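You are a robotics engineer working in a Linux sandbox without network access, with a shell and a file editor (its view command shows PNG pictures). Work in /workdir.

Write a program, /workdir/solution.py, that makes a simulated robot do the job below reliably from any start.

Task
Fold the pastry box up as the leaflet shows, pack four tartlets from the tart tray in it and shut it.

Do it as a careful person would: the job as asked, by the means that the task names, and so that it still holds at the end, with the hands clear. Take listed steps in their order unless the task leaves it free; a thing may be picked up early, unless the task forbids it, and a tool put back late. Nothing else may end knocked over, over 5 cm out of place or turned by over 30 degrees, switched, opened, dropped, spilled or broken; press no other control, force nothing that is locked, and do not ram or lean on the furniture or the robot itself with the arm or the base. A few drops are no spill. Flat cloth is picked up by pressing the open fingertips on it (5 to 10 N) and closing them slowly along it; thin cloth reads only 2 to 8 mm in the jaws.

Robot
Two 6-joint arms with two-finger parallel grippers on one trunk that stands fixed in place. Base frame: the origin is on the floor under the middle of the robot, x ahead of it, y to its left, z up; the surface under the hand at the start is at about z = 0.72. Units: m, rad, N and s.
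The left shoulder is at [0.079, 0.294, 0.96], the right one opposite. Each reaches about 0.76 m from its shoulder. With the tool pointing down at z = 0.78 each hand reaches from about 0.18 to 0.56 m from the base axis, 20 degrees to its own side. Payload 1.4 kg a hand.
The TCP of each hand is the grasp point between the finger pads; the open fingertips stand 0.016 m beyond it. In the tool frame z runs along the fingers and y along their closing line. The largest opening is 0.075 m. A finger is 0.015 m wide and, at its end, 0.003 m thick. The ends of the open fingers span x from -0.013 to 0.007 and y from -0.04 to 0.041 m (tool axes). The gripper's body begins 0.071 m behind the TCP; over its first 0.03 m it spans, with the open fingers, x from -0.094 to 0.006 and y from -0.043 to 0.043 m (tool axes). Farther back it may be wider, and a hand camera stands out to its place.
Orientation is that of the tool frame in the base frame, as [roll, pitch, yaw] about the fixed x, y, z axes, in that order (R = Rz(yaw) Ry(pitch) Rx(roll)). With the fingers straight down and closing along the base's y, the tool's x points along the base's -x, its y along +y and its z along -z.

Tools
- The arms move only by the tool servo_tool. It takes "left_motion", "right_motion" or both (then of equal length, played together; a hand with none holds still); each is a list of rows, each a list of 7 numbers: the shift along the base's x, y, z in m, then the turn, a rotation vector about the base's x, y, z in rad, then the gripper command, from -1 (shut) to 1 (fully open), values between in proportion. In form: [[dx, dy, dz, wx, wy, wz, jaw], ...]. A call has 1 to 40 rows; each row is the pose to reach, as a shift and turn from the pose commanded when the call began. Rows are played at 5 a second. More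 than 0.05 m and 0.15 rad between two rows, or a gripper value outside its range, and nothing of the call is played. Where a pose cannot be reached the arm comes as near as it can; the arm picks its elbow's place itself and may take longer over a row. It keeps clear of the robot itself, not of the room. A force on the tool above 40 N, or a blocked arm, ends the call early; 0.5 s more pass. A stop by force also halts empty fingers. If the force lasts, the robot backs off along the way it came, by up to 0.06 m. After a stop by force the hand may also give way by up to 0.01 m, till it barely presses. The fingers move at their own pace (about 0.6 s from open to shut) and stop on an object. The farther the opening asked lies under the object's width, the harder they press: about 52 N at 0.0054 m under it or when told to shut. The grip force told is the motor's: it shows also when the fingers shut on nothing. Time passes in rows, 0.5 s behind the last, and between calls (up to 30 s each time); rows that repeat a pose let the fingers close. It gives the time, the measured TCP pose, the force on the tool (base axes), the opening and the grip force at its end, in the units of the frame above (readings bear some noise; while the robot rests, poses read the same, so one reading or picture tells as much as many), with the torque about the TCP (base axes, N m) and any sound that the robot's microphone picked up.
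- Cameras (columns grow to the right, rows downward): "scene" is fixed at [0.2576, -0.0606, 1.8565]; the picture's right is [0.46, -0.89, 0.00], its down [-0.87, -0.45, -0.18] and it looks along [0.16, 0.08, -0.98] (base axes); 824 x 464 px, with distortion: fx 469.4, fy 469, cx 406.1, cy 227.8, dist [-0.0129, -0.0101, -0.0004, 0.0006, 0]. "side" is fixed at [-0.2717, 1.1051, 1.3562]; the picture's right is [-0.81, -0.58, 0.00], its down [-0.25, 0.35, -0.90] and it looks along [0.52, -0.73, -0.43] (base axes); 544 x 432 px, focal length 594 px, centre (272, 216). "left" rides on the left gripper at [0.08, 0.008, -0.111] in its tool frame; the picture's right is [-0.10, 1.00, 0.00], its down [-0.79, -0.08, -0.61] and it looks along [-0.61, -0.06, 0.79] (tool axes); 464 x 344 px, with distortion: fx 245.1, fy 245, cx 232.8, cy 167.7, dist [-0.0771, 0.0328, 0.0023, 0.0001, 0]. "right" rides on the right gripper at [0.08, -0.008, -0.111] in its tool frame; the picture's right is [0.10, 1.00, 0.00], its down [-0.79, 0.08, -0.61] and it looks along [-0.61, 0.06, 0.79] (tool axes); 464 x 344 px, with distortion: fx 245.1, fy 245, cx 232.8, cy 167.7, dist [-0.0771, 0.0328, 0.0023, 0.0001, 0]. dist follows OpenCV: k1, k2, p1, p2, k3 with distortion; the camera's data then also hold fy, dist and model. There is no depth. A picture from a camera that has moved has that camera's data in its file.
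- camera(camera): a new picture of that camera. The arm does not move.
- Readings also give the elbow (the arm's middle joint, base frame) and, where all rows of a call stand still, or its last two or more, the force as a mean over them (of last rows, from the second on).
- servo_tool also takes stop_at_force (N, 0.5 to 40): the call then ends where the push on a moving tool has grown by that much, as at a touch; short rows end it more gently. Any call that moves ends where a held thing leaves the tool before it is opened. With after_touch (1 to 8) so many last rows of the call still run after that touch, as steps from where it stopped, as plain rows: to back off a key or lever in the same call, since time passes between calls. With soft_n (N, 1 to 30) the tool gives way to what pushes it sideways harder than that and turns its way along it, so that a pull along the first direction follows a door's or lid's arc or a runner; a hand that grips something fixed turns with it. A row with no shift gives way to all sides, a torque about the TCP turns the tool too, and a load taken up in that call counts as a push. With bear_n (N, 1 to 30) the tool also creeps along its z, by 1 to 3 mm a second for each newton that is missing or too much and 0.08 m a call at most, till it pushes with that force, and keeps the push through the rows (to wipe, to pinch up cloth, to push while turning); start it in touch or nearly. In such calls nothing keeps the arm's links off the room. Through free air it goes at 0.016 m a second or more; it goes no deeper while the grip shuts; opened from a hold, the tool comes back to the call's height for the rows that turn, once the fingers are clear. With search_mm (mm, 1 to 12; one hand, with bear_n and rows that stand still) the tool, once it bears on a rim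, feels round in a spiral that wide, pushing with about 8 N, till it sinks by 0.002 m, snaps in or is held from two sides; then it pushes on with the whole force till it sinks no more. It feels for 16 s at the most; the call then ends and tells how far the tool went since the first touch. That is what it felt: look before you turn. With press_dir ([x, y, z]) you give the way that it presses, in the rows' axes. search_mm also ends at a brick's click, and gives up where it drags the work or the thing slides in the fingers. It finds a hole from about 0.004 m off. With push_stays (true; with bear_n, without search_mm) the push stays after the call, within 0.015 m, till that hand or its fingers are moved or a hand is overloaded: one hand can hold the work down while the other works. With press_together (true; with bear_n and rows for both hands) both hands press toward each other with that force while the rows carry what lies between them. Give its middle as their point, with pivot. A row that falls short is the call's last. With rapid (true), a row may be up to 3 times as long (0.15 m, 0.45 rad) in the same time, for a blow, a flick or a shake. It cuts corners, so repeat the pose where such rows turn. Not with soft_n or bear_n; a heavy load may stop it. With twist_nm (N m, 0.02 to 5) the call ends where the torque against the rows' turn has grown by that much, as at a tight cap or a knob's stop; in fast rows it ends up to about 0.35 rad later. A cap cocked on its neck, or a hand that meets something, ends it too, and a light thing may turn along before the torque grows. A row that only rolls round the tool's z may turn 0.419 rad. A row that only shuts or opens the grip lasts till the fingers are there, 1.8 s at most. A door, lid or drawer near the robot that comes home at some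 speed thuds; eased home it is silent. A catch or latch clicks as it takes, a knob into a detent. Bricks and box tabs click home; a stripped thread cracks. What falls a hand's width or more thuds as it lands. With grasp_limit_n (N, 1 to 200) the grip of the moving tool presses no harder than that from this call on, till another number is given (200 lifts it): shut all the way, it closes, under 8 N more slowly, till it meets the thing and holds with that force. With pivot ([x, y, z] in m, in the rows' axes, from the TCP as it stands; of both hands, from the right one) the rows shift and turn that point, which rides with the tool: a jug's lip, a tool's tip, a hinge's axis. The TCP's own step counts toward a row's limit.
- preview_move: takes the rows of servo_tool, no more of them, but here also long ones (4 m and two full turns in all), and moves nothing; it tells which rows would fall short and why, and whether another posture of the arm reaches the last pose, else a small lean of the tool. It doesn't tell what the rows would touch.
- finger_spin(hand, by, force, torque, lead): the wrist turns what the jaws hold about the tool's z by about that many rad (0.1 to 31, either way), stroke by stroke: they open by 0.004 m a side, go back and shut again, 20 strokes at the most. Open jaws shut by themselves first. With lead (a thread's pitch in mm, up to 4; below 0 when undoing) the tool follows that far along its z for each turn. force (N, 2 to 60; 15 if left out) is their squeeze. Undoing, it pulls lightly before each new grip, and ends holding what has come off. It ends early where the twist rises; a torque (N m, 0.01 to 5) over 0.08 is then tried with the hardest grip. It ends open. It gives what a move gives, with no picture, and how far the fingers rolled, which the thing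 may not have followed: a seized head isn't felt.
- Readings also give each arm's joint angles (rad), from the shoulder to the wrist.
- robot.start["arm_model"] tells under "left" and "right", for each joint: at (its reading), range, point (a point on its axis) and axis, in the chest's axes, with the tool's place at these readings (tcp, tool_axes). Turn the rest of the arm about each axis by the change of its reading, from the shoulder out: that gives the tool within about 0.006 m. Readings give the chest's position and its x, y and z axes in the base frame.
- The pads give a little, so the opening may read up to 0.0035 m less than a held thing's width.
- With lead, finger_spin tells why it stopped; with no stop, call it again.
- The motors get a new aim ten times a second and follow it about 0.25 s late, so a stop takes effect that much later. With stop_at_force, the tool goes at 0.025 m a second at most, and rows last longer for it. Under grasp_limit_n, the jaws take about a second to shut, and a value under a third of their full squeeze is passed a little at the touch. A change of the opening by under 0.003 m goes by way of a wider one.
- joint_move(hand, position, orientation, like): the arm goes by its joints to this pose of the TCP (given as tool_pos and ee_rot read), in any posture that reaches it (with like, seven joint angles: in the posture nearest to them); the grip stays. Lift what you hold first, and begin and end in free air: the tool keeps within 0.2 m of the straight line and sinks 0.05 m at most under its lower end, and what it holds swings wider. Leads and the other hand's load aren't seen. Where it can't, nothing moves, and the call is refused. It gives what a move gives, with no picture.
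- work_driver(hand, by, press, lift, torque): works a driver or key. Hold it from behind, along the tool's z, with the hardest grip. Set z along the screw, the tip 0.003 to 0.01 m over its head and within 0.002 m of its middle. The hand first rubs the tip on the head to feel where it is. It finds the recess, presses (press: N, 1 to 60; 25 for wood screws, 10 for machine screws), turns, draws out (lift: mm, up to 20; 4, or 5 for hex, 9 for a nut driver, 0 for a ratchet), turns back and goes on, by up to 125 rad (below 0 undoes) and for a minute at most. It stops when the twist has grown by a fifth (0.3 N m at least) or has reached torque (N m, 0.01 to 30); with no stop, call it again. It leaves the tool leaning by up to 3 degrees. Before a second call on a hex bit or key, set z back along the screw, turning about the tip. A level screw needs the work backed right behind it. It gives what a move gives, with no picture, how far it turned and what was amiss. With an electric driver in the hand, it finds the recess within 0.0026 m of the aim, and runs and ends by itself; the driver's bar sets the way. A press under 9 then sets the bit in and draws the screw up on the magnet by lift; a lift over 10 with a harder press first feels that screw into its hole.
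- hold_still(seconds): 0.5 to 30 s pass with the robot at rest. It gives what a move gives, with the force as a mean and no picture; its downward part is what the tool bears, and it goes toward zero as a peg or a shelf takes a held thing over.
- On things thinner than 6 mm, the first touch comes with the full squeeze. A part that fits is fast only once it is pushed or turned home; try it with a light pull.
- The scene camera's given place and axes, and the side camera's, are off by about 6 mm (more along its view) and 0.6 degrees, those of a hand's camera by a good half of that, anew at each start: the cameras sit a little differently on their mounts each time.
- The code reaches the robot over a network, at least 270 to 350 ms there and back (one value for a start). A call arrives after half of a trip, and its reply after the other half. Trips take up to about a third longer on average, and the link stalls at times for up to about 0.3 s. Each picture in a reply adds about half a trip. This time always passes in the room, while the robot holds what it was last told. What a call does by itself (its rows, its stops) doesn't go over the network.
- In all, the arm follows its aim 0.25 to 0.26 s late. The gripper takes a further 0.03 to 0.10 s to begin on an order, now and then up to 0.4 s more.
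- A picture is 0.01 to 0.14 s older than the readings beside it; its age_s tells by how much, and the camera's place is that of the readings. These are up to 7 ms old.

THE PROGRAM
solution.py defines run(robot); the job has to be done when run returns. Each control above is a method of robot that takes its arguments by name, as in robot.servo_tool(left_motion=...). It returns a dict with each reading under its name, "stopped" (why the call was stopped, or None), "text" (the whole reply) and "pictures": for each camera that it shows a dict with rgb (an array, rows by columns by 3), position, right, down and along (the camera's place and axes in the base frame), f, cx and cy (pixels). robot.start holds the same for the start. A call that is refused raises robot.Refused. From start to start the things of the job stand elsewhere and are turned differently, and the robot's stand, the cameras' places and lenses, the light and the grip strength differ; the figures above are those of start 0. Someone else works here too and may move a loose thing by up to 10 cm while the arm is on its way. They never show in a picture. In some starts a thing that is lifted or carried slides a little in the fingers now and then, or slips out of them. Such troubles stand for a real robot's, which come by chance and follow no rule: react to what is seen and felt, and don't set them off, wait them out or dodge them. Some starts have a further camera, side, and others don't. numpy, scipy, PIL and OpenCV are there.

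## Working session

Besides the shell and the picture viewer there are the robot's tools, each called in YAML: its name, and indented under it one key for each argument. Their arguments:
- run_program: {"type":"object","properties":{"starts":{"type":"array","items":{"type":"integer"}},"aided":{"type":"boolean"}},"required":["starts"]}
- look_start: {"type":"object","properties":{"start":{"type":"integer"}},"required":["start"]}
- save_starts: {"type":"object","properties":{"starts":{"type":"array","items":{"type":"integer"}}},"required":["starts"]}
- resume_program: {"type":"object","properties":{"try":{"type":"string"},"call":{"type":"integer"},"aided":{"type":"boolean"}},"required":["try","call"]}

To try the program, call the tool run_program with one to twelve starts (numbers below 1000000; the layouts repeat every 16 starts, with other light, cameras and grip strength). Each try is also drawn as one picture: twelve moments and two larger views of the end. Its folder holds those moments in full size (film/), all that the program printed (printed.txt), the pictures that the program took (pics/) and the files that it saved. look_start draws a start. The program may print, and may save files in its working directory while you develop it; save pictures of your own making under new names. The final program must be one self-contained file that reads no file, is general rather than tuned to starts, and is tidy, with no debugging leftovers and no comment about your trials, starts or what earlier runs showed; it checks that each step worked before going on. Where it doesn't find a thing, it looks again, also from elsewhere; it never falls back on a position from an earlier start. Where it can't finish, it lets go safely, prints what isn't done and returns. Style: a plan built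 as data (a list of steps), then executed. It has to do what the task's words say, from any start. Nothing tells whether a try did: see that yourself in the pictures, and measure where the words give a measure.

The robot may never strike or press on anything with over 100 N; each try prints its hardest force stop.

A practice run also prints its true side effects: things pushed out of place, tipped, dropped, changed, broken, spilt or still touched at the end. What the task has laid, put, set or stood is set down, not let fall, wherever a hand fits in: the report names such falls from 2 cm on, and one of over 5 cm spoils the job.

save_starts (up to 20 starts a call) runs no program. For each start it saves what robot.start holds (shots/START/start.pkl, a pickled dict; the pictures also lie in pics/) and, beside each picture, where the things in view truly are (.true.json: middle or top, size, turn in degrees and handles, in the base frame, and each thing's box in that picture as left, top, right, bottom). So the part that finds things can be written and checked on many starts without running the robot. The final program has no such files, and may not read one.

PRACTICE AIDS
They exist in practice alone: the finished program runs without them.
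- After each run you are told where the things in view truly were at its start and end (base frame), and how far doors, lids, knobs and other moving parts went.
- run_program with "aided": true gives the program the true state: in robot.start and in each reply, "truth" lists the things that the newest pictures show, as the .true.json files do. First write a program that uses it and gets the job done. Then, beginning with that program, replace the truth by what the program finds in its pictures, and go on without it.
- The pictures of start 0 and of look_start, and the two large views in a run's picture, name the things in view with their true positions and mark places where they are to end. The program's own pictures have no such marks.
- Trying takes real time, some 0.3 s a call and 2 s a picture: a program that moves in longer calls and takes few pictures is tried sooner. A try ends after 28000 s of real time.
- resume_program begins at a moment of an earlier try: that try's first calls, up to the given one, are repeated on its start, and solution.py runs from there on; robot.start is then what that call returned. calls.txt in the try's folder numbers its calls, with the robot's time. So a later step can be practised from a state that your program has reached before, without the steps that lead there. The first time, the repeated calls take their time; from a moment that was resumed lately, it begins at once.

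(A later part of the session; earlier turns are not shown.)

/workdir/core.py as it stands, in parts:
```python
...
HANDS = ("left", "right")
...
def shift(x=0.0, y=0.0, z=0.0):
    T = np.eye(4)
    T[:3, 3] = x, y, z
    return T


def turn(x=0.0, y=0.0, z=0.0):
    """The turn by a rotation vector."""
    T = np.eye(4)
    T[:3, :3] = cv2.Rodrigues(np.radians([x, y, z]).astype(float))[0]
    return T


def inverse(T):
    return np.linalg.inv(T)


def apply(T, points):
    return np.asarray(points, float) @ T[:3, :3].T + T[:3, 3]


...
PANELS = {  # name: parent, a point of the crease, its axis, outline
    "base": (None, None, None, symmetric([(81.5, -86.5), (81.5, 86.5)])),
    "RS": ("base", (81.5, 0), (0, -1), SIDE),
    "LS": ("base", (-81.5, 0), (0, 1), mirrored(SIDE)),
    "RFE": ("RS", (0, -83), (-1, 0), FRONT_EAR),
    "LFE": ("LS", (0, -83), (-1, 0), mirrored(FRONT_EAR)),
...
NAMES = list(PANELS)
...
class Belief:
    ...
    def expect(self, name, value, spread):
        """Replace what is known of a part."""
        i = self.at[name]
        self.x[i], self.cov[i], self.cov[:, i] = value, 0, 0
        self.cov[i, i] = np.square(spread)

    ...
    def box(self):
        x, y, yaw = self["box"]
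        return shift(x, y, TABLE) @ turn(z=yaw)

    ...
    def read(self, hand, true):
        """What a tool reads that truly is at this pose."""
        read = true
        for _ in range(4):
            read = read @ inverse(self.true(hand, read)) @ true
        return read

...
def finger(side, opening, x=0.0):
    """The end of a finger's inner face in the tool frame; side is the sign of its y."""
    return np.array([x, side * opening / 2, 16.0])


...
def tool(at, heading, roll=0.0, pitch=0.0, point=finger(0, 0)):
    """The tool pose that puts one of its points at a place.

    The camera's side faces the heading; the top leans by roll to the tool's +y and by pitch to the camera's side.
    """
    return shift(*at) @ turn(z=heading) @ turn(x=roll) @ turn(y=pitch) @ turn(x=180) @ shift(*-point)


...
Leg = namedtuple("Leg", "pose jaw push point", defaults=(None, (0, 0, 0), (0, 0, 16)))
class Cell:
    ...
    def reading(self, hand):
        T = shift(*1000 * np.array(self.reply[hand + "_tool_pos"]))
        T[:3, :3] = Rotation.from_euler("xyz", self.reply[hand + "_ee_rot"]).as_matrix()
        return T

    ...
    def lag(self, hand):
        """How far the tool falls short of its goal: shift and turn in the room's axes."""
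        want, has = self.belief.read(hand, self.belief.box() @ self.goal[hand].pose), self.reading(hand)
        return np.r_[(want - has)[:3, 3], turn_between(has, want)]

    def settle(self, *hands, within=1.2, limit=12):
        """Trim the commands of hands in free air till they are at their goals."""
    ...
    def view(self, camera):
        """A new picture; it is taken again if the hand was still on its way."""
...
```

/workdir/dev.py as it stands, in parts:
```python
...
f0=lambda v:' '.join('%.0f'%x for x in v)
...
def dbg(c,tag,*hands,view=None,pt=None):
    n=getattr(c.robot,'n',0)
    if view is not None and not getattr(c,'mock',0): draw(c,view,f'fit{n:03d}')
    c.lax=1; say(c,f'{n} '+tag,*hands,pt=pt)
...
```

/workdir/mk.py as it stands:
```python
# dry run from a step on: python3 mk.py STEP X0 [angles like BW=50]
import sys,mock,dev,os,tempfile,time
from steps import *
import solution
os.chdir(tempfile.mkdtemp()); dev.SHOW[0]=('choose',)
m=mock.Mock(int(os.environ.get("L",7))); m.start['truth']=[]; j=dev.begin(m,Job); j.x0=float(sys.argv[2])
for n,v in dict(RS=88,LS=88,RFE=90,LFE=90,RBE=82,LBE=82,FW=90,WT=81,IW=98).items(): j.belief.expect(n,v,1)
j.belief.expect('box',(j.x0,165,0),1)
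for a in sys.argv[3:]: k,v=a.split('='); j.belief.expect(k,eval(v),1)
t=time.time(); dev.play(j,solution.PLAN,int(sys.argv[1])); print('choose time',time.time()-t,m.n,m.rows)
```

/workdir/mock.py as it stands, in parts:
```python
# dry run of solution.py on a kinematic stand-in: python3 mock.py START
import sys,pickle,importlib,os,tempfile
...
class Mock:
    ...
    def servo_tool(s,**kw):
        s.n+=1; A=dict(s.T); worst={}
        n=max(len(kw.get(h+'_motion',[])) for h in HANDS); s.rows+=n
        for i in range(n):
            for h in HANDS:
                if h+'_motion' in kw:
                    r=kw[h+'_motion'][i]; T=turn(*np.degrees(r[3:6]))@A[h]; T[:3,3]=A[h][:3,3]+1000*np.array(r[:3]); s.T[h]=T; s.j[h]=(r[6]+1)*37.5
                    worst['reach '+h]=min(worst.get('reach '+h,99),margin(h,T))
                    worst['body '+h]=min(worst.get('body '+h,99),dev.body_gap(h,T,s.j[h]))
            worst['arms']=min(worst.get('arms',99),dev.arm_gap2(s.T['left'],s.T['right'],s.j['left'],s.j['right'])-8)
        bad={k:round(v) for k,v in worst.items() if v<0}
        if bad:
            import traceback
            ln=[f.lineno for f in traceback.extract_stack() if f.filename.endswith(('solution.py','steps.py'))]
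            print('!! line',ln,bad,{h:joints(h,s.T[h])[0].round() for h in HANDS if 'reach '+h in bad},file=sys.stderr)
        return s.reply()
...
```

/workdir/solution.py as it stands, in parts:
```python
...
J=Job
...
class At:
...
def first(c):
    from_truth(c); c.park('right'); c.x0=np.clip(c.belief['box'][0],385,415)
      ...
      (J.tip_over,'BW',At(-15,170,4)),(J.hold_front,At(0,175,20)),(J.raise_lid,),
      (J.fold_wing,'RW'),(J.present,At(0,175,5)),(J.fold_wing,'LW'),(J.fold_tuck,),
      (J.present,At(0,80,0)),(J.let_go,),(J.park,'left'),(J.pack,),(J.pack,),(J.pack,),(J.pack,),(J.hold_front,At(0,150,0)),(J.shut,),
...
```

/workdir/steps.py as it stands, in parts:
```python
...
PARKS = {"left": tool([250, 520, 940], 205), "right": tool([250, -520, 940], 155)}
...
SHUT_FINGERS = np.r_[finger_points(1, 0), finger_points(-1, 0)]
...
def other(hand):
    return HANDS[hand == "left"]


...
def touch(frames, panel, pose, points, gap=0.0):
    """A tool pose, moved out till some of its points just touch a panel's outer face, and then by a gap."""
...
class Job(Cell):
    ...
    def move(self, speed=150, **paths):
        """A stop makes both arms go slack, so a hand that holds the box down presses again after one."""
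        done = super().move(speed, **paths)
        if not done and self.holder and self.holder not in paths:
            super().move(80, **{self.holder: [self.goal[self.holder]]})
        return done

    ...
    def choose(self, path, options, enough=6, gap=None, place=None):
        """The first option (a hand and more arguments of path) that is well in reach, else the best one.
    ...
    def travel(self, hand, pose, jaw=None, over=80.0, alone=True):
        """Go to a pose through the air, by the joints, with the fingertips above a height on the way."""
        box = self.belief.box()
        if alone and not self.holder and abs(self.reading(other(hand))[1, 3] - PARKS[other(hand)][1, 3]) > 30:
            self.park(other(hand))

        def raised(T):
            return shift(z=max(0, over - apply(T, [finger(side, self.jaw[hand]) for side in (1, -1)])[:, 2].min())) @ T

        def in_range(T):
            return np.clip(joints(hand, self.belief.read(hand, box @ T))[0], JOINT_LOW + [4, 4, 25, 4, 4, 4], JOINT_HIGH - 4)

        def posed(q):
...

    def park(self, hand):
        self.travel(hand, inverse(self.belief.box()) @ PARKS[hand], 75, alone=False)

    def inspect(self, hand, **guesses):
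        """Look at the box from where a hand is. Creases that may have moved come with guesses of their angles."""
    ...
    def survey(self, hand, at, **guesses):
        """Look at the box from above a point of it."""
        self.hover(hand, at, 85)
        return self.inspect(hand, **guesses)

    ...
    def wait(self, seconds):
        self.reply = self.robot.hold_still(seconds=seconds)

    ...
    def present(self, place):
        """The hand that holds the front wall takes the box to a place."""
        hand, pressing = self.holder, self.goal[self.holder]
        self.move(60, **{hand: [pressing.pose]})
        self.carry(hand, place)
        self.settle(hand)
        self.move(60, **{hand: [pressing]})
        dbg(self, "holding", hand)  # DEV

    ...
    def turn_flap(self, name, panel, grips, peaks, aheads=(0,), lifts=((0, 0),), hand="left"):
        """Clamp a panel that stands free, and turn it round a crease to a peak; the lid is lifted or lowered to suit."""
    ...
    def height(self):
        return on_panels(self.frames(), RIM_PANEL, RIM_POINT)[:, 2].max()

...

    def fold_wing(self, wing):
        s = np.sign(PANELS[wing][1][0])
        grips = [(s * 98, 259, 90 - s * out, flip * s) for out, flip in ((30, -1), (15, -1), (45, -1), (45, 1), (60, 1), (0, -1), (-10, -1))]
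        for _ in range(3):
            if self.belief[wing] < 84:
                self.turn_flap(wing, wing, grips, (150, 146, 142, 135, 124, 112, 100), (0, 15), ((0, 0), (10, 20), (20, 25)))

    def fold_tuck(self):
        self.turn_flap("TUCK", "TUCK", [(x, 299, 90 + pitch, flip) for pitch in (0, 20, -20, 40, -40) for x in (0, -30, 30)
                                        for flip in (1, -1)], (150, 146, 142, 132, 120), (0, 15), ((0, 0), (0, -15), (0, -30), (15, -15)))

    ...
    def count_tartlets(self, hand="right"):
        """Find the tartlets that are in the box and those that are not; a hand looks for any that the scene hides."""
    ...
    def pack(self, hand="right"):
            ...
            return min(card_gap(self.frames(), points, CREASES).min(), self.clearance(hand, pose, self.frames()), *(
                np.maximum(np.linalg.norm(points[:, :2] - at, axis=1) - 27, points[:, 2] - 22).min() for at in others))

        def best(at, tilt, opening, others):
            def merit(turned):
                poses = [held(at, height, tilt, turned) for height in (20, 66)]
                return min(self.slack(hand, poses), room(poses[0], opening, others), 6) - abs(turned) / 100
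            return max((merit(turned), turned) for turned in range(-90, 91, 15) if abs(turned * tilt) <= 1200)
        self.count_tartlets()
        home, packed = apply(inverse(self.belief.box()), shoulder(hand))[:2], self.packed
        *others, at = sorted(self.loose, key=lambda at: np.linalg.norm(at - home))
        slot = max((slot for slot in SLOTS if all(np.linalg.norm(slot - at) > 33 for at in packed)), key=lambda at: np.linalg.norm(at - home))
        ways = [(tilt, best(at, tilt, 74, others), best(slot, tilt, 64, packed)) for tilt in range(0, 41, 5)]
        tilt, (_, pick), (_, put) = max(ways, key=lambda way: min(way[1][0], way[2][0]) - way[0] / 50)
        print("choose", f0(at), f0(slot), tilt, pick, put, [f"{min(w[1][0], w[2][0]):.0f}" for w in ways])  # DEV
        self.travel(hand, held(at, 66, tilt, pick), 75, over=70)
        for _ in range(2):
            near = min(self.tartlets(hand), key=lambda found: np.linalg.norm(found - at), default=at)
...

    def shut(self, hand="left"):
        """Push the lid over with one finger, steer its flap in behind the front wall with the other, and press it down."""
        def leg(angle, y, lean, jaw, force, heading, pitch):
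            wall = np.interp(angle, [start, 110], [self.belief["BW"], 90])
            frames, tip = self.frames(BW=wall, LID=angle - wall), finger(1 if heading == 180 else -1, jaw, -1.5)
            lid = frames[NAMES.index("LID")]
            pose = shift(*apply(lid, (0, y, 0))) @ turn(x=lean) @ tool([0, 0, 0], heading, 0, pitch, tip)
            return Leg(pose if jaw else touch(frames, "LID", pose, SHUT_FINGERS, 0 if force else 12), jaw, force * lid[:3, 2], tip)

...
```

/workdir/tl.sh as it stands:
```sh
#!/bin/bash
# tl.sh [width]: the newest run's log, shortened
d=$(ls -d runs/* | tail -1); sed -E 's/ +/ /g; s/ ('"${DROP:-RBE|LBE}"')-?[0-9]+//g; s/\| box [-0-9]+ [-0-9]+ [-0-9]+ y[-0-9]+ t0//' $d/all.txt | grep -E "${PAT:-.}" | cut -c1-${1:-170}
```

View /workdir/runs/082_start7/film.png

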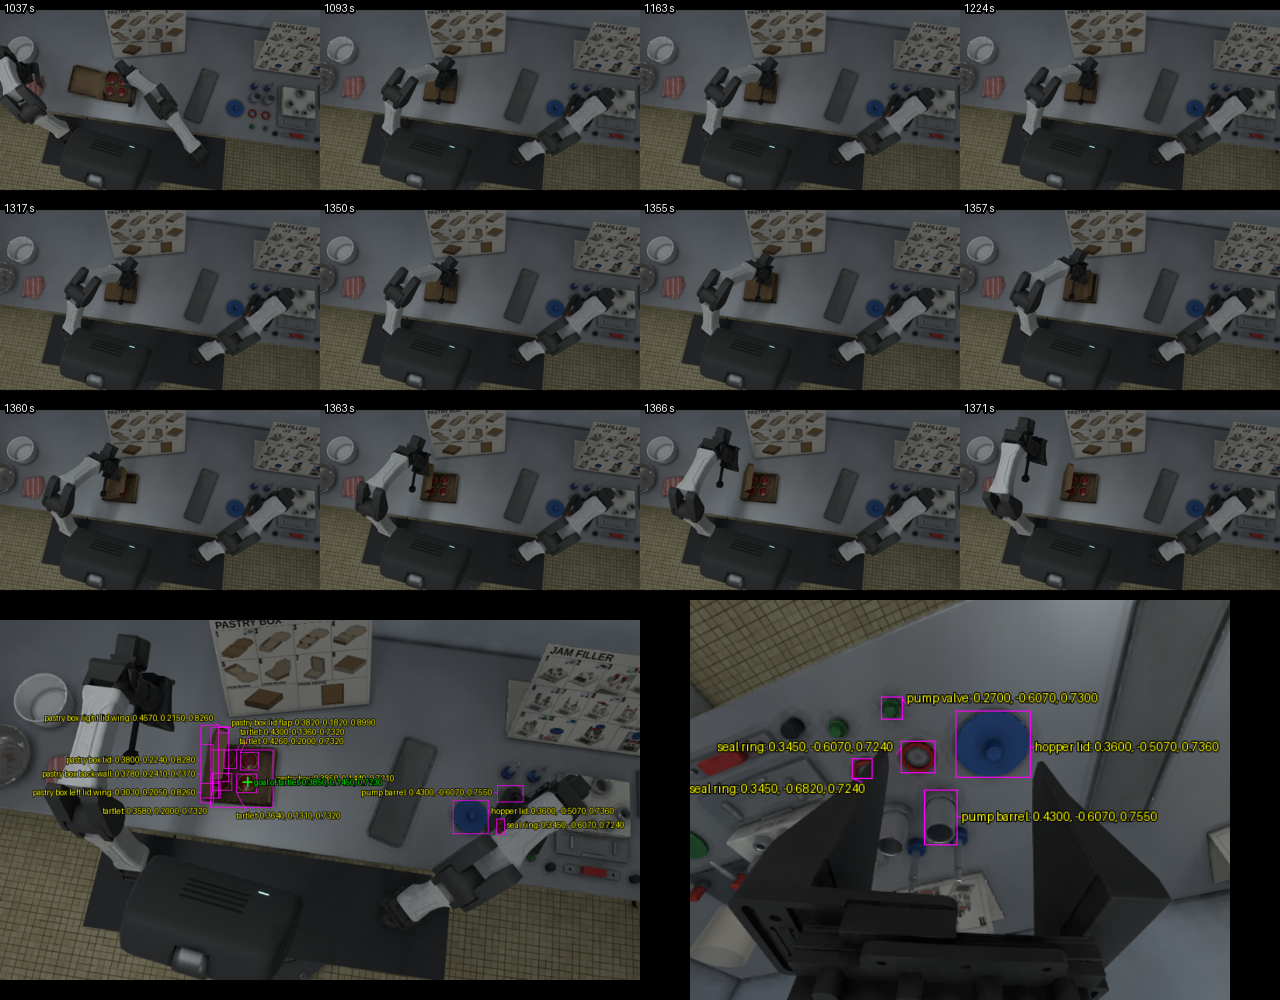

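```bash
cd /workdir; cp steps.py old/steps_v6.py; python3 - <<'E'
s=open('steps.py').read()
i=s.index('    def shut(self, hand=')
s=s[:i]+'''    def lid_at(self, angle, **angles):
        """The panels with the lid pushed on to an angle from the table: the back wall yields first."""
        start = self.belief["BW"] + self.belief["LID"]
        wall = np.interp(angle, [min(start, 105), 110], [self.belief["BW"], 90])
        return self.frames(BW=wall, LID=angle - wall, **angles)

    def push_lid(self, hand="left"):
        """Stand the back wall up by pushing the lid from behind with shut fingers."""
        def leg(angle, gap, heading, pitch):
            frames = self.lid_at(angle)
            lid = frames[NAMES.index("LID")]
            pose = shift(*apply(lid, (0, 268, 0))) @ turn(x=-40) @ tool([0, 0, 0], heading, 0, pitch)
            return Leg(touch(frames, "LID", pose, SHUT_FINGERS, gap), 0, (angle - start) / 90 * lid[:3, 2])

        def path(*how):
            behind = leg(start, 12, *how)
            return [behind.pose @ shift(z=-45), behind, *(leg(angle, 0, *how) for angle in np.linspace(start, 108, 6))]
        start = self.belief["BW"] + self.belief["LID"]
        _, *how = self.choose(path, [(hand, heading, pitch) for pitch in (0, 10, -10, 20, -20, 30, -30) for heading in (180, 0)], 4)
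        self.travel(hand, path(*how)[0], 0, over=self.height() + 15)
        self.move(70, **{hand: path(*how)[1:]})
        self.settle(hand, within=2)
        self.wait(8)
        dbg(self, "pushed", hand)  # DEV
        back = leg(55, 12, *how).pose
        self.move(100, **{hand: [leg(85, 0, *how), leg(65, 0, *how), back, back @ shift(z=-50)]})
        self.survey(hand, (0, 60), BW=(52,), LID=(6,))

    def lower_lid(self):
        """Press both wings in, a hand on each, and carry the lid down between the hands till the wings are inside."""
        def leg(hand, angle, wing, gap, squeeze, turned, lean, fore):
            s, name = (1, "RW") if hand == "left" else (-1, "LW")
            frames = self.lid_at(angle, **{name: wing or self.belief[name]})
            at = apply(frames[NAMES.index(name)], (s * 96.5, 255, -3.5)) + (s * gap, 0, 0)
            pose = shift(*at) @ turn(y=s * lean) @ turn(x=-s * fore) @ tool([0, 0, 0], 90 + s * (90 + turned))
            return Leg(pose, 0, (-s * squeeze, 0, -np.interp(angle, [70, 90], [0, 1]) * (squeeze > 0)))

        def paths(hand, *how):
            start = self.belief["BW"] + self.belief["LID"]
            near = leg(hand, start, None, 12, 0, *how)
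            return [[near._replace(pose=near.pose @ shift(z=-50))], [near]] + [[leg(hand, *row, *how) for row in rows] for rows in [
                [(start, None, 0, 0), (start, 82, 0, 4.5)], [(angle, 86, 0, 5) for angle in np.linspace(start, 120, 5)[1:]],
                [(128, 97, 0, 7.5)], [(137, 97, 0, 7.5), (146, 97, 0, 7.5)], [(154, 92, 0, 6), (161, 90, 0, 4)], [(161, 86, 14, 0)]]]
        hows = {hand: self.choose(lambda *how: sum(paths(hand, *how), []), [
            (hand, turned, lean, fore) for lean in (28, 36) for fore in (15, 30, 0) for turned in (90, 60, 30, 0, -30, -60, -90)], 6)[1:] for hand in HANDS}
        for hand in HANDS:
            self.travel(hand, paths(hand, *hows[hand])[0][0].pose, 0, over=self.height() + 15, alone=hand == "left")
            self.inspect(hand)
        for k, legs in enumerate(zip(*(paths(hand, *hows[hand])[1:] for hand in HANDS))):
            self.move(50, **dict(zip(HANDS, legs)))
            self.settle(*HANDS, within=1.5, limit=20)
            self.view("scene"); dbg(self, f"lag {f0(self.lag('left')[:3])} / {f0(self.lag('right')[:3])}", *HANDS)  # DEV
        self.trim = {hand: np.zeros(6) for hand in HANDS}
        self.move(**{hand: [self.goal[hand].pose @ shift(z=-60)] for hand in HANDS})
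        self.belief.expect("BW", 90, 3)
        self.belief.expect("LID", 70, 5)
        self.survey("left", (0, -20), BW=(90,), LID=(70,), RW=(86,), LW=(86,))

    def shut(self):
        """Steer the lid's flap in behind the front wall with one finger while the other presses the lid down."""
        def leg(angle, y, lean, jaw, force, heading, pitch):
            lid, tip = self.lid_at(angle)[NAMES.index("LID")], finger(1 if heading == 180 else -1, jaw, -1.5)
            pose = shift(*apply(lid, (0, y, 0))) @ turn(x=lean) @ tool([0, 0, 0], heading, 0, pitch, tip)
            return Leg(pose, jaw, force * lid[:3, 2], tip)

        def paths(*how):
            start = self.belief["BW"] + self.belief["LID"]
            near = leg(start, 250, start - 164, 60, 0, *how)
            return [[near._replace(pose=shift(z=45) @ near.pose)], [near]] + [[leg(*row, *how) for row in rows] for rows in [
                [(162, 250, -2, 60, 1)], [(163, 224, -1, 60, 2)], [(168, 219, 4, 60, 3)], [(174, 214, 10, 60, 4)],
                [(177, 222, -10, 60, 4)], [(179, 255, -10, 4, 5)], [(180, 262, -8, 4, 10)]]]
        hand, *how = self.choose(lambda *how: sum(paths(*how), []), [
            (hand, heading, pitch) for pitch in (0, 10, -10, 20, -20, 30, -30) for hand in HANDS for heading in (180, 0)], 4)
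        self.travel(hand, paths(*how)[0][0].pose, 60, over=self.height() + 15)
        self.inspect(hand)
        for k, (*legs, step) in enumerate(paths(*how)[1:]):
            self.move(70, **{hand: [*legs, step]})
            self.settle(hand, within=2, limit=15 if k < 5 else 6)
            self.view("scene"); dbg(self, f"aim {f0(apply(step.pose, step.point)[1:])} has {f0(apply(self.pose(hand), step.point))}", hand)  # DEV
        self.wait(8)
        self.trim[hand] *= 0
        self.move(70, **{hand: [step.pose, shift(z=90) @ step.pose]})
        self.inspect(hand, BW=(90,), LID=(90,))
        self.park(hand)  # DEV
        for _ in range(3):  # DEV
            self.view("scene"); dbg(self, "left alone"); self.wait(15)  # DEV
'''
i=s.index('    def fold_wing(self, wing):'); j=s.index('    def fold_tuck(self):')
s=s[:i]+'''    def fold_wing(self, wing):
        s = np.sign(PANELS[wing][1][0])
        grips = [(s * 98, 259, 90 - s * out, flip * s) for out, flip in ((30, -1), (15, -1), (45, -1), (45, 1), (60, 1), (0, -1), (-10, -1))]
        self.turn_flap(wing, wing, grips, (100, 96, 92), (0, 15), ((0, 0), (10, 20), (20, 25)))

'''+s[j:]
s=s.replace('''        self.count_tartlets()
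        home''','''        self.survey(hand, (0, 0))
        self.count_tartlets()
        home''')
open('steps.py','w').write(s)
s=open('solution.py').read()
i=s.index("      (J.fold_wing,'RW')"); j=s.index("      ]\ndef run")
s=s[:i]+'''      (J.fold_wing,'RW'),(J.fold_tuck,),(J.present,At(0,175,5)),(J.push_lid,),(J.fold_wing,'LW'),
      (J.present,At(0,90,45)),(J.let_go,),(J.pack,),(J.pack,),(J.pack,),(J.pack,),(J.lower_lid,),(J.shut,),
'''+s[j:]
open('solution.py','w').write(s)
E
python3 mk.py 23 385 BW=31; python3 mk.py 23 415 BW=31
```

```text
choose right -25 -15 1 slack 7
choose left 100 0 0 0 30 296 105 -1 slack 4
choose left 100 0 0 0 98 259 90 -1 slack 4
choose left 150 0 0 -30 30 299 130 -1 slack 3
choose left 180 10 slack 11
choose left 40 slack 13
choose left 100 0 0 0 -98 259 135 -1 slack 4
choose right 20 slack 21
choose -190 -400 33 37 25 0 0 ['-18', '-17', '-15', '-5', '5', '6', '6', '6', '6']
choose right 20 slack 20
choose -190 -400 33 37 25 0 0 ['-18', '-17', '-15', '-5', '5', '6', '6', '6', '6']
choose right 20 slack 20
choose -190 -400 33 37 25 0 0 ['-18', '-17', '-15', '-5', '5', '6', '6', '6', '6']
choose right 20 slack 20
choose -190 -400 33 37 25 0 0 ['-18', '-17', '-15', '-5', '5', '6', '6', '6', '6']
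choose left 30 28 15 slack 8
choose right 90 28 15 slack 10
choose left 0 slack 26
choose left 180 0 slack 20
choose time 27.670140743255615 130 988
choose right 0 -30 1 slack 17
choose left 100 0 0 0 0 296 105 -1 slack 4
choose left 100 0 0 0 98 259 90 -1 slack 4
choose left 150 0 0 -30 30 299 130 -1 slack 4
choose left 180 10 slack 13
choose left 40 slack 12
choose left 100 0 0 0 -98 259 135 -1 slack 4
choose right 20 slack 12
choose -211 -379 33 37 25 0 0 ['-27', '-26', '-24', '-13', '-3', '6', '6', '6', '6']
choose right 20 slack 11
choose -211 -379 33 37 25 0 0 ['-27', '-26', '-24', '-13', '-3', '6', '6', '6', '6']
choose right 20 slack 11
choose -211 -379 33 37 25 0 0 ['-27', '-26', '-24', '-13', '-3', '6', '6', '6', '6']
choose right 20 slack 11
choose -211 -379 33 37 25 0 0 ['-27', '-26', '-24', '-13', '-3', '6', '6', '6', '6']
choose left 30 28 30 slack 17
choose right 90 28 15 slack 20
choose left 0 slack 14
choose left 180 0 slack 7
choose time 27.800792694091797 130 1007!! line [620, 602, 59] {'arms': -4} {}
!! line [620, 604, 59] {'arms': -24} {}
!! line [390, 59] {'arms': -30} {}
!! line [391, 213, 59] {'arms': -43} {}
!! line [393, 59] {'arms': -36} {}
!! line [711, 133, 59] {'arms': -7} {}
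!! line [620, 602, 59] {'arms': -1} {}
!! line [390, 59] {'arms': -22} {}
!! line [391, 213, 59] {'arms': -29} {}
!! line [393, 59] {'arms': -23} {}
```

```bash
cd /workdir; python3 - <<'E'
s=open('steps.py').read()
s=s.replace('''        hand, pressing = self.holder, self.goal[self.holder]
''','''        hand, pressing = self.holder, self.goal[self.holder]
        self.park(other(hand))
''')
s=s.replace('''        if alone and not self.holder and abs(self.reading(other(hand))[1, 3] - PARKS[other(hand)][1, 3]) > 30:
''','''        if alone and not self.holder:
''')
s=s.replace('''    def park(self, hand):
        self.travel(hand, inverse(self.belief.box()) @ PARKS[hand], 75, alone=False)''','''    def park(self, hand):
        if np.linalg.norm((self.reading(hand) - PARKS[hand])[:3, 3]) > 35:
            self.travel(hand, inverse(self.belief.box()) @ PARKS[hand], 75, over=max(80, self.height() + 15), alone=False)''')
open('steps.py','w').write(s)
s=open('solution.py').read()
s=s.replace("(J.fold_wing,'RW'),(J.fold_tuck,),(J.present,At(0,175,5)),(J.push_lid,),(J.fold_wing,'LW'),","(J.fold_wing,'RW'),(J.present,At(0,175,5)),(J.fold_wing,'LW'),(J.fold_tuck,),(J.push_lid,),")
open('solution.py','w').write(s)
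E
python3 mk.py 23 385 BW=31 2>&1 | grep -v -- '-190\|right 20'
```

```text
!! line [622, 604, 59] {'arms': -7} {}
!! line [740, 112, 142, 133, 59] {'reach right': -4} {'right': array([-46.,  13.,  94.,  72.,  90., -21.])}
choose right -25 -15 1 slack 7
choose left 100 0 0 0 30 296 105 -1 slack 4
choose left 100 0 0 0 98 259 90 -1 slack 4
choose left 100 0 0 0 -98 259 135 -1 slack 3
choose left 150 0 0 -30 30 299 110 -1 slack 3
choose left 180 10 slack 11
choose left 40 slack 13
choose left 30 28 15 slack 8
choose right 90 28 15 slack 10
choose left 0 slack 26
choose left 180 0 slack 20
choose time 27.273265838623047 131 1006
```

resume_program:
  try: "runs/076_start7"
  call: 284
  aided: true

```text
start 7: the program crashed; ended at 1019 s after 154 calls; force stops 0; side effects: none; picture: runs/083_start7/film.png
truly, at the start (base frame, m): pastry box middle [0.352, -0.018, 0.721], turned -15.0 degrees; tartlet middle [0.374, -0.299, 0.733], turned 121.0 degrees; pastry box inside top [0.352, -0.016, 0.723], turned -15.0 degrees; tartlet middle [0.521, -0.337, 0.733], turned 75.0 degrees; tartlet middle [0.299, -0.287, 0.733], turned 144.0 degrees; tartlet middle [0.446, -0.326, 0.733], turned 98.0 degrees; pastry box left side middle [0.255, 0.008, 0.721], turned to 0.0 degrees (shut 90.0, open 0.0); pastry box left front ear middle [0.227, -0.094, 0.721], turned to 0.0 degrees (shut 90.0, open 0.0); tart tray middle [0.41, -0.312, 0.724], turned 75.0 degrees; pastry box front wall middle [0.324, -0.12, 0.721], turned to -0.0 degrees (shut 90.0, open 0.0); hopper lid middle [0.36, -0.507, 0.736], turned -90.0 degrees; pastry box wall top middle [0.318, -0.141, 0.721], turned to 0.0 degrees (shut 90.0, open 0.0); pastry box inner wall middle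 [0.313, -0.161, 0.721], turned to 0.0 degrees (shut 90.0, open 0.0); pastry box left back ear middle [0.283, 0.109, 0.721], turned to 0.0 degrees (shut 90.0, open 0.0); pastry box back wall middle [0.379, 0.084, 0.721], turned to -0.0 degrees (shut 90.0, open 0.0); pastry box right side middle [0.448, -0.044, 0.721], turned to 0.0 degrees (shut 90.0, open 0.0)
truly, at the end (base frame, m): pastry box middle [0.392, 0.096, 0.721], turned 40.0 degrees; tartlet middle [0.394, 0.144, 0.732], turned 133.0 degrees; pastry box inside top [0.391, 0.098, 0.723], turned 40.0 degrees; tartlet middle [0.438, 0.095, 0.732], turned 134.0 degrees; tartlet middle [0.341, 0.102, 0.732], turned -168.0 degrees; tartlet middle [0.387, 0.053, 0.732], turned -140.0 degrees; pastry box left lid wing middle [0.203, 0.191, 0.781], turned to 55.7 degrees (shut 90.0, open 0.0); pastry box right lid wing middle [0.334, 0.299, 0.781], turned to 56.8 degrees (shut 90.0, open 0.0); pastry box lid flap middle [0.223, 0.3, 0.816], turned to 88.6 degrees (shut 90.0, open 0.0); pastry box lid middle [0.267, 0.246, 0.77], turned to -0.6 degrees (shut 90.0, open 0.0); pastry box left back ear middle [0.29, 0.124, 0.74], turned to 82.0 degrees (shut 90.0, open 0.0); pastry box back wall middle [0.325, 0.176, 0.729], turned to 24.3 degrees (shut 90.0, open 0.0); pastry box right back ear middle [0.383, 0.202, 0.74], turned to 80.4 degrees (shut 90.0, open 0.0); pastry box left side middle [0.329, 0.044, 0.74], turned to 88.5 degrees (shut 90.0, open 0.0); pastry box right side middle [0.455, 0.149, 0.74], turned to 88.7 degrees (shut 90.0, open 0.0); dishcloth middle [0.315, 0.652, 0.725]
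truly, parts that move: pastry box left side turns from 90 (shut) to 0 (open) degrees: 0 at the start, 0 to 91.7 on the way, 88.5 at the end; pastry box left front ear turns from 90 (shut) to 0 (open) degrees: 0 at the start, 0 to 98.4 on the way, 89.4 at the end; pastry box front wall turns from 90 (shut) to 0 (open) degrees: -0 at the start, -0 to 90.7 on the way, 89.2 at the end; pastry box wall top turns from 90 (shut) to 0 (open) degrees: 0 at the start, 0 to 98 on the way, 84.3 at the end; pastry box inner wall turns from 90 (shut) to 0 (open) degrees: 0 at the start, 0 to 110.7 on the way, 94.5 at the end; pastry box left back ear turns from 90 (shut) to 0 (open) degrees: 0 at the start, 0 to 83.8 on the way, 82 at the end; pastry box back wall turns from 90 (shut) to 0 (open) degrees: -0 at the start, -0 to 71.4 on the way, 24.3 at the end; pastry box right side turns from 90 (shut) to 0 (open) degrees: 0 at the start, 0 to 90.3 on the way, 88.7 at the end
Traceback (most recent call last):
  File "solution.py", line 37, in run
    play(begin(robot,Job),PLAN)
    ~~~~^^^^^^^^^^^^^^^^^^^^^^^
  File "/workdir/dev.py", line 140, in play
    f,*a=plan[job.step]; a=[x(job) if type(x).__name__=='At' else x for x in a]; f(job,*a); job.step+=1
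                                                                                 ~^^^^^^^^
  File "/workdir/steps.py", line 740, in lower_lid
    self.travel(hand, paths(hand, *hows[hand])[0][0].pose, 0, over=self.height() + 15, alone=hand == "left")
    ~~~~~~~~~~~^^^^^^^^^^^^^^^^^^^^^^^^^^^^^^^^^^^^^^^^^^^^^^^^^^^^^^^^^^^^^^^^^^^^^^^^^^^^^^^^^^^^^^^^^^^^^
  File "/workdir/steps.py", line 138, in travel
    raise Failed(f"the {hand} hand did not get to its place")
core.Failed: the right hand did not get to its place
```

```bash
cd /workdir; DROP='RS|LS|RFE|LFE|RBE|LBE|FW|WT|IW' PAT='tartlets|left [-0-9a]|==|aim|lag|push|see|hold|!!|short' ./tl.sh 190 | tail -64
```

```text
choose left 100 0 10 20 98 259 90 -1 slack 4
286 see 0.97 d0.4  RW1 
297 see 0.89 d1.4  LID-1 RW57 
== step 25 fold_wing ['RW'] call 298 t700  LID-1 RW57 
305 holding | r -22.1 -83.9 25.6 F -3 -3 9 w9.1 g22  BW42 
== step 26 present [] call 306 t714  BW42 
choose left 100 15 0 0 -98 259 135 -1 slack 1
308 see 0.97 d0.3  
316 see 0.96 d0.9  LID-1 LW55 
== step 27 fold_wing ['LW'] call 317 t746  LID-1 LW55 
choose left 150 0 0 -30 0 299 110 -1 slack 4
319 see 0.80 d0.6  LID-1 LW55 
329 see 0.43 d0.5  LW55 TUCK89 
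== step 28 fold_tuck [] call 330 t783  LW55 TUCK89 
choose left 180 10 slack 11
333 pushed | l -1.3 45.0 177.4 F 2 -1 -1 w0.0 g40  BW24 
choose left 40 slack 10
336 see 0.96 d1.0 LID -0~1  BW24 LW55 
== step 29 push_lid [] call 337 t811  BW24 LW55 
344 holding | r -21.7 -81.6 24.6 F 2 1 10 w10.1 g28  BW24 
== step 30 present [] call 345 t824  BW24 
== step 31 let_go [] call 347 t828  BW24 
349 see 0.90 d0.7  BW24 
tartlets [] ['-159 -416', '-210 -358', '-249 -291', '-300 -234']
368 left 34 36 12 t0 | r 34.5 37.4 56.9 F 2 0 -1 w64.4  BW24 
== step 32 pack [] call 370 t873  BW24 
372 see 0.95 d0.9  BW24 
tartlets ['51 42'] ['-211 -357', '-250 -290', '-301 -232']
390 left 36 -28 12 t0 | r 36.2 -28.6 60.6 F -1 -1 -1 w64.0  BW24 
== step 33 pack [] call 392 t916  BW24 
394 see 0.90 d0.6  BW24 
tartlets ['55 -27', '52 40'] ['-249 -291', '-300 -234']
409 left -33 38 12 t0 | r -33.9 36.5 58.7 F 2 1 -0 w64.3  BW24 LW56 
== step 34 pack [] call 411 t956  BW24 LW56 
413 see 0.94 d0.6  BW24 
tartlets ['55 -26', '51 42', '-17 42'] ['-302 -232']
430 left -30 -28 12 t0 | r -34.9 -30.6 62.2 F -2 -1 -1 w64.1  BW24 LW56 
== step 35 pack [] call 432 t998  BW24 LW56 
choose left 60 28 15 slack 9
435 see 0.58 d1.7  BW24 RW57 LW56 TUCK89 
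436 short -40 23 -20 1 -2 7 q 80 28 98 25 84 -45 want 86 30 96 23 83 -47 | r -110.7 177.4 146.0 F -1 -0 -1 w19.1  BW24 RW57 LW56 TUCK89 right hand out of reach, : row 24 (row 24: the arm wou
437 short -30 18 -14 1 -1 5 q 82 29 98 24 84 -46 want 86 32 98 20 83 -47 | r -114.8 187.8 139.8 F -2 -2 -1 w0.0 g40  BW24 RW57 LW56 TUCK89 right hand out of reach, : row 2 (row 2: the arm wo
438 short -24 12 -12 0 -1 4 q 83 30 98 22 84 -46 want 86 32 98 20 83 -47 | r -115.5 196.6 137.3 F -4 -3 0 w0.0 g41  BW24 RW57 LW56 TUCK89 right hand out of reach, : row 2 (row 2: the arm wou
```

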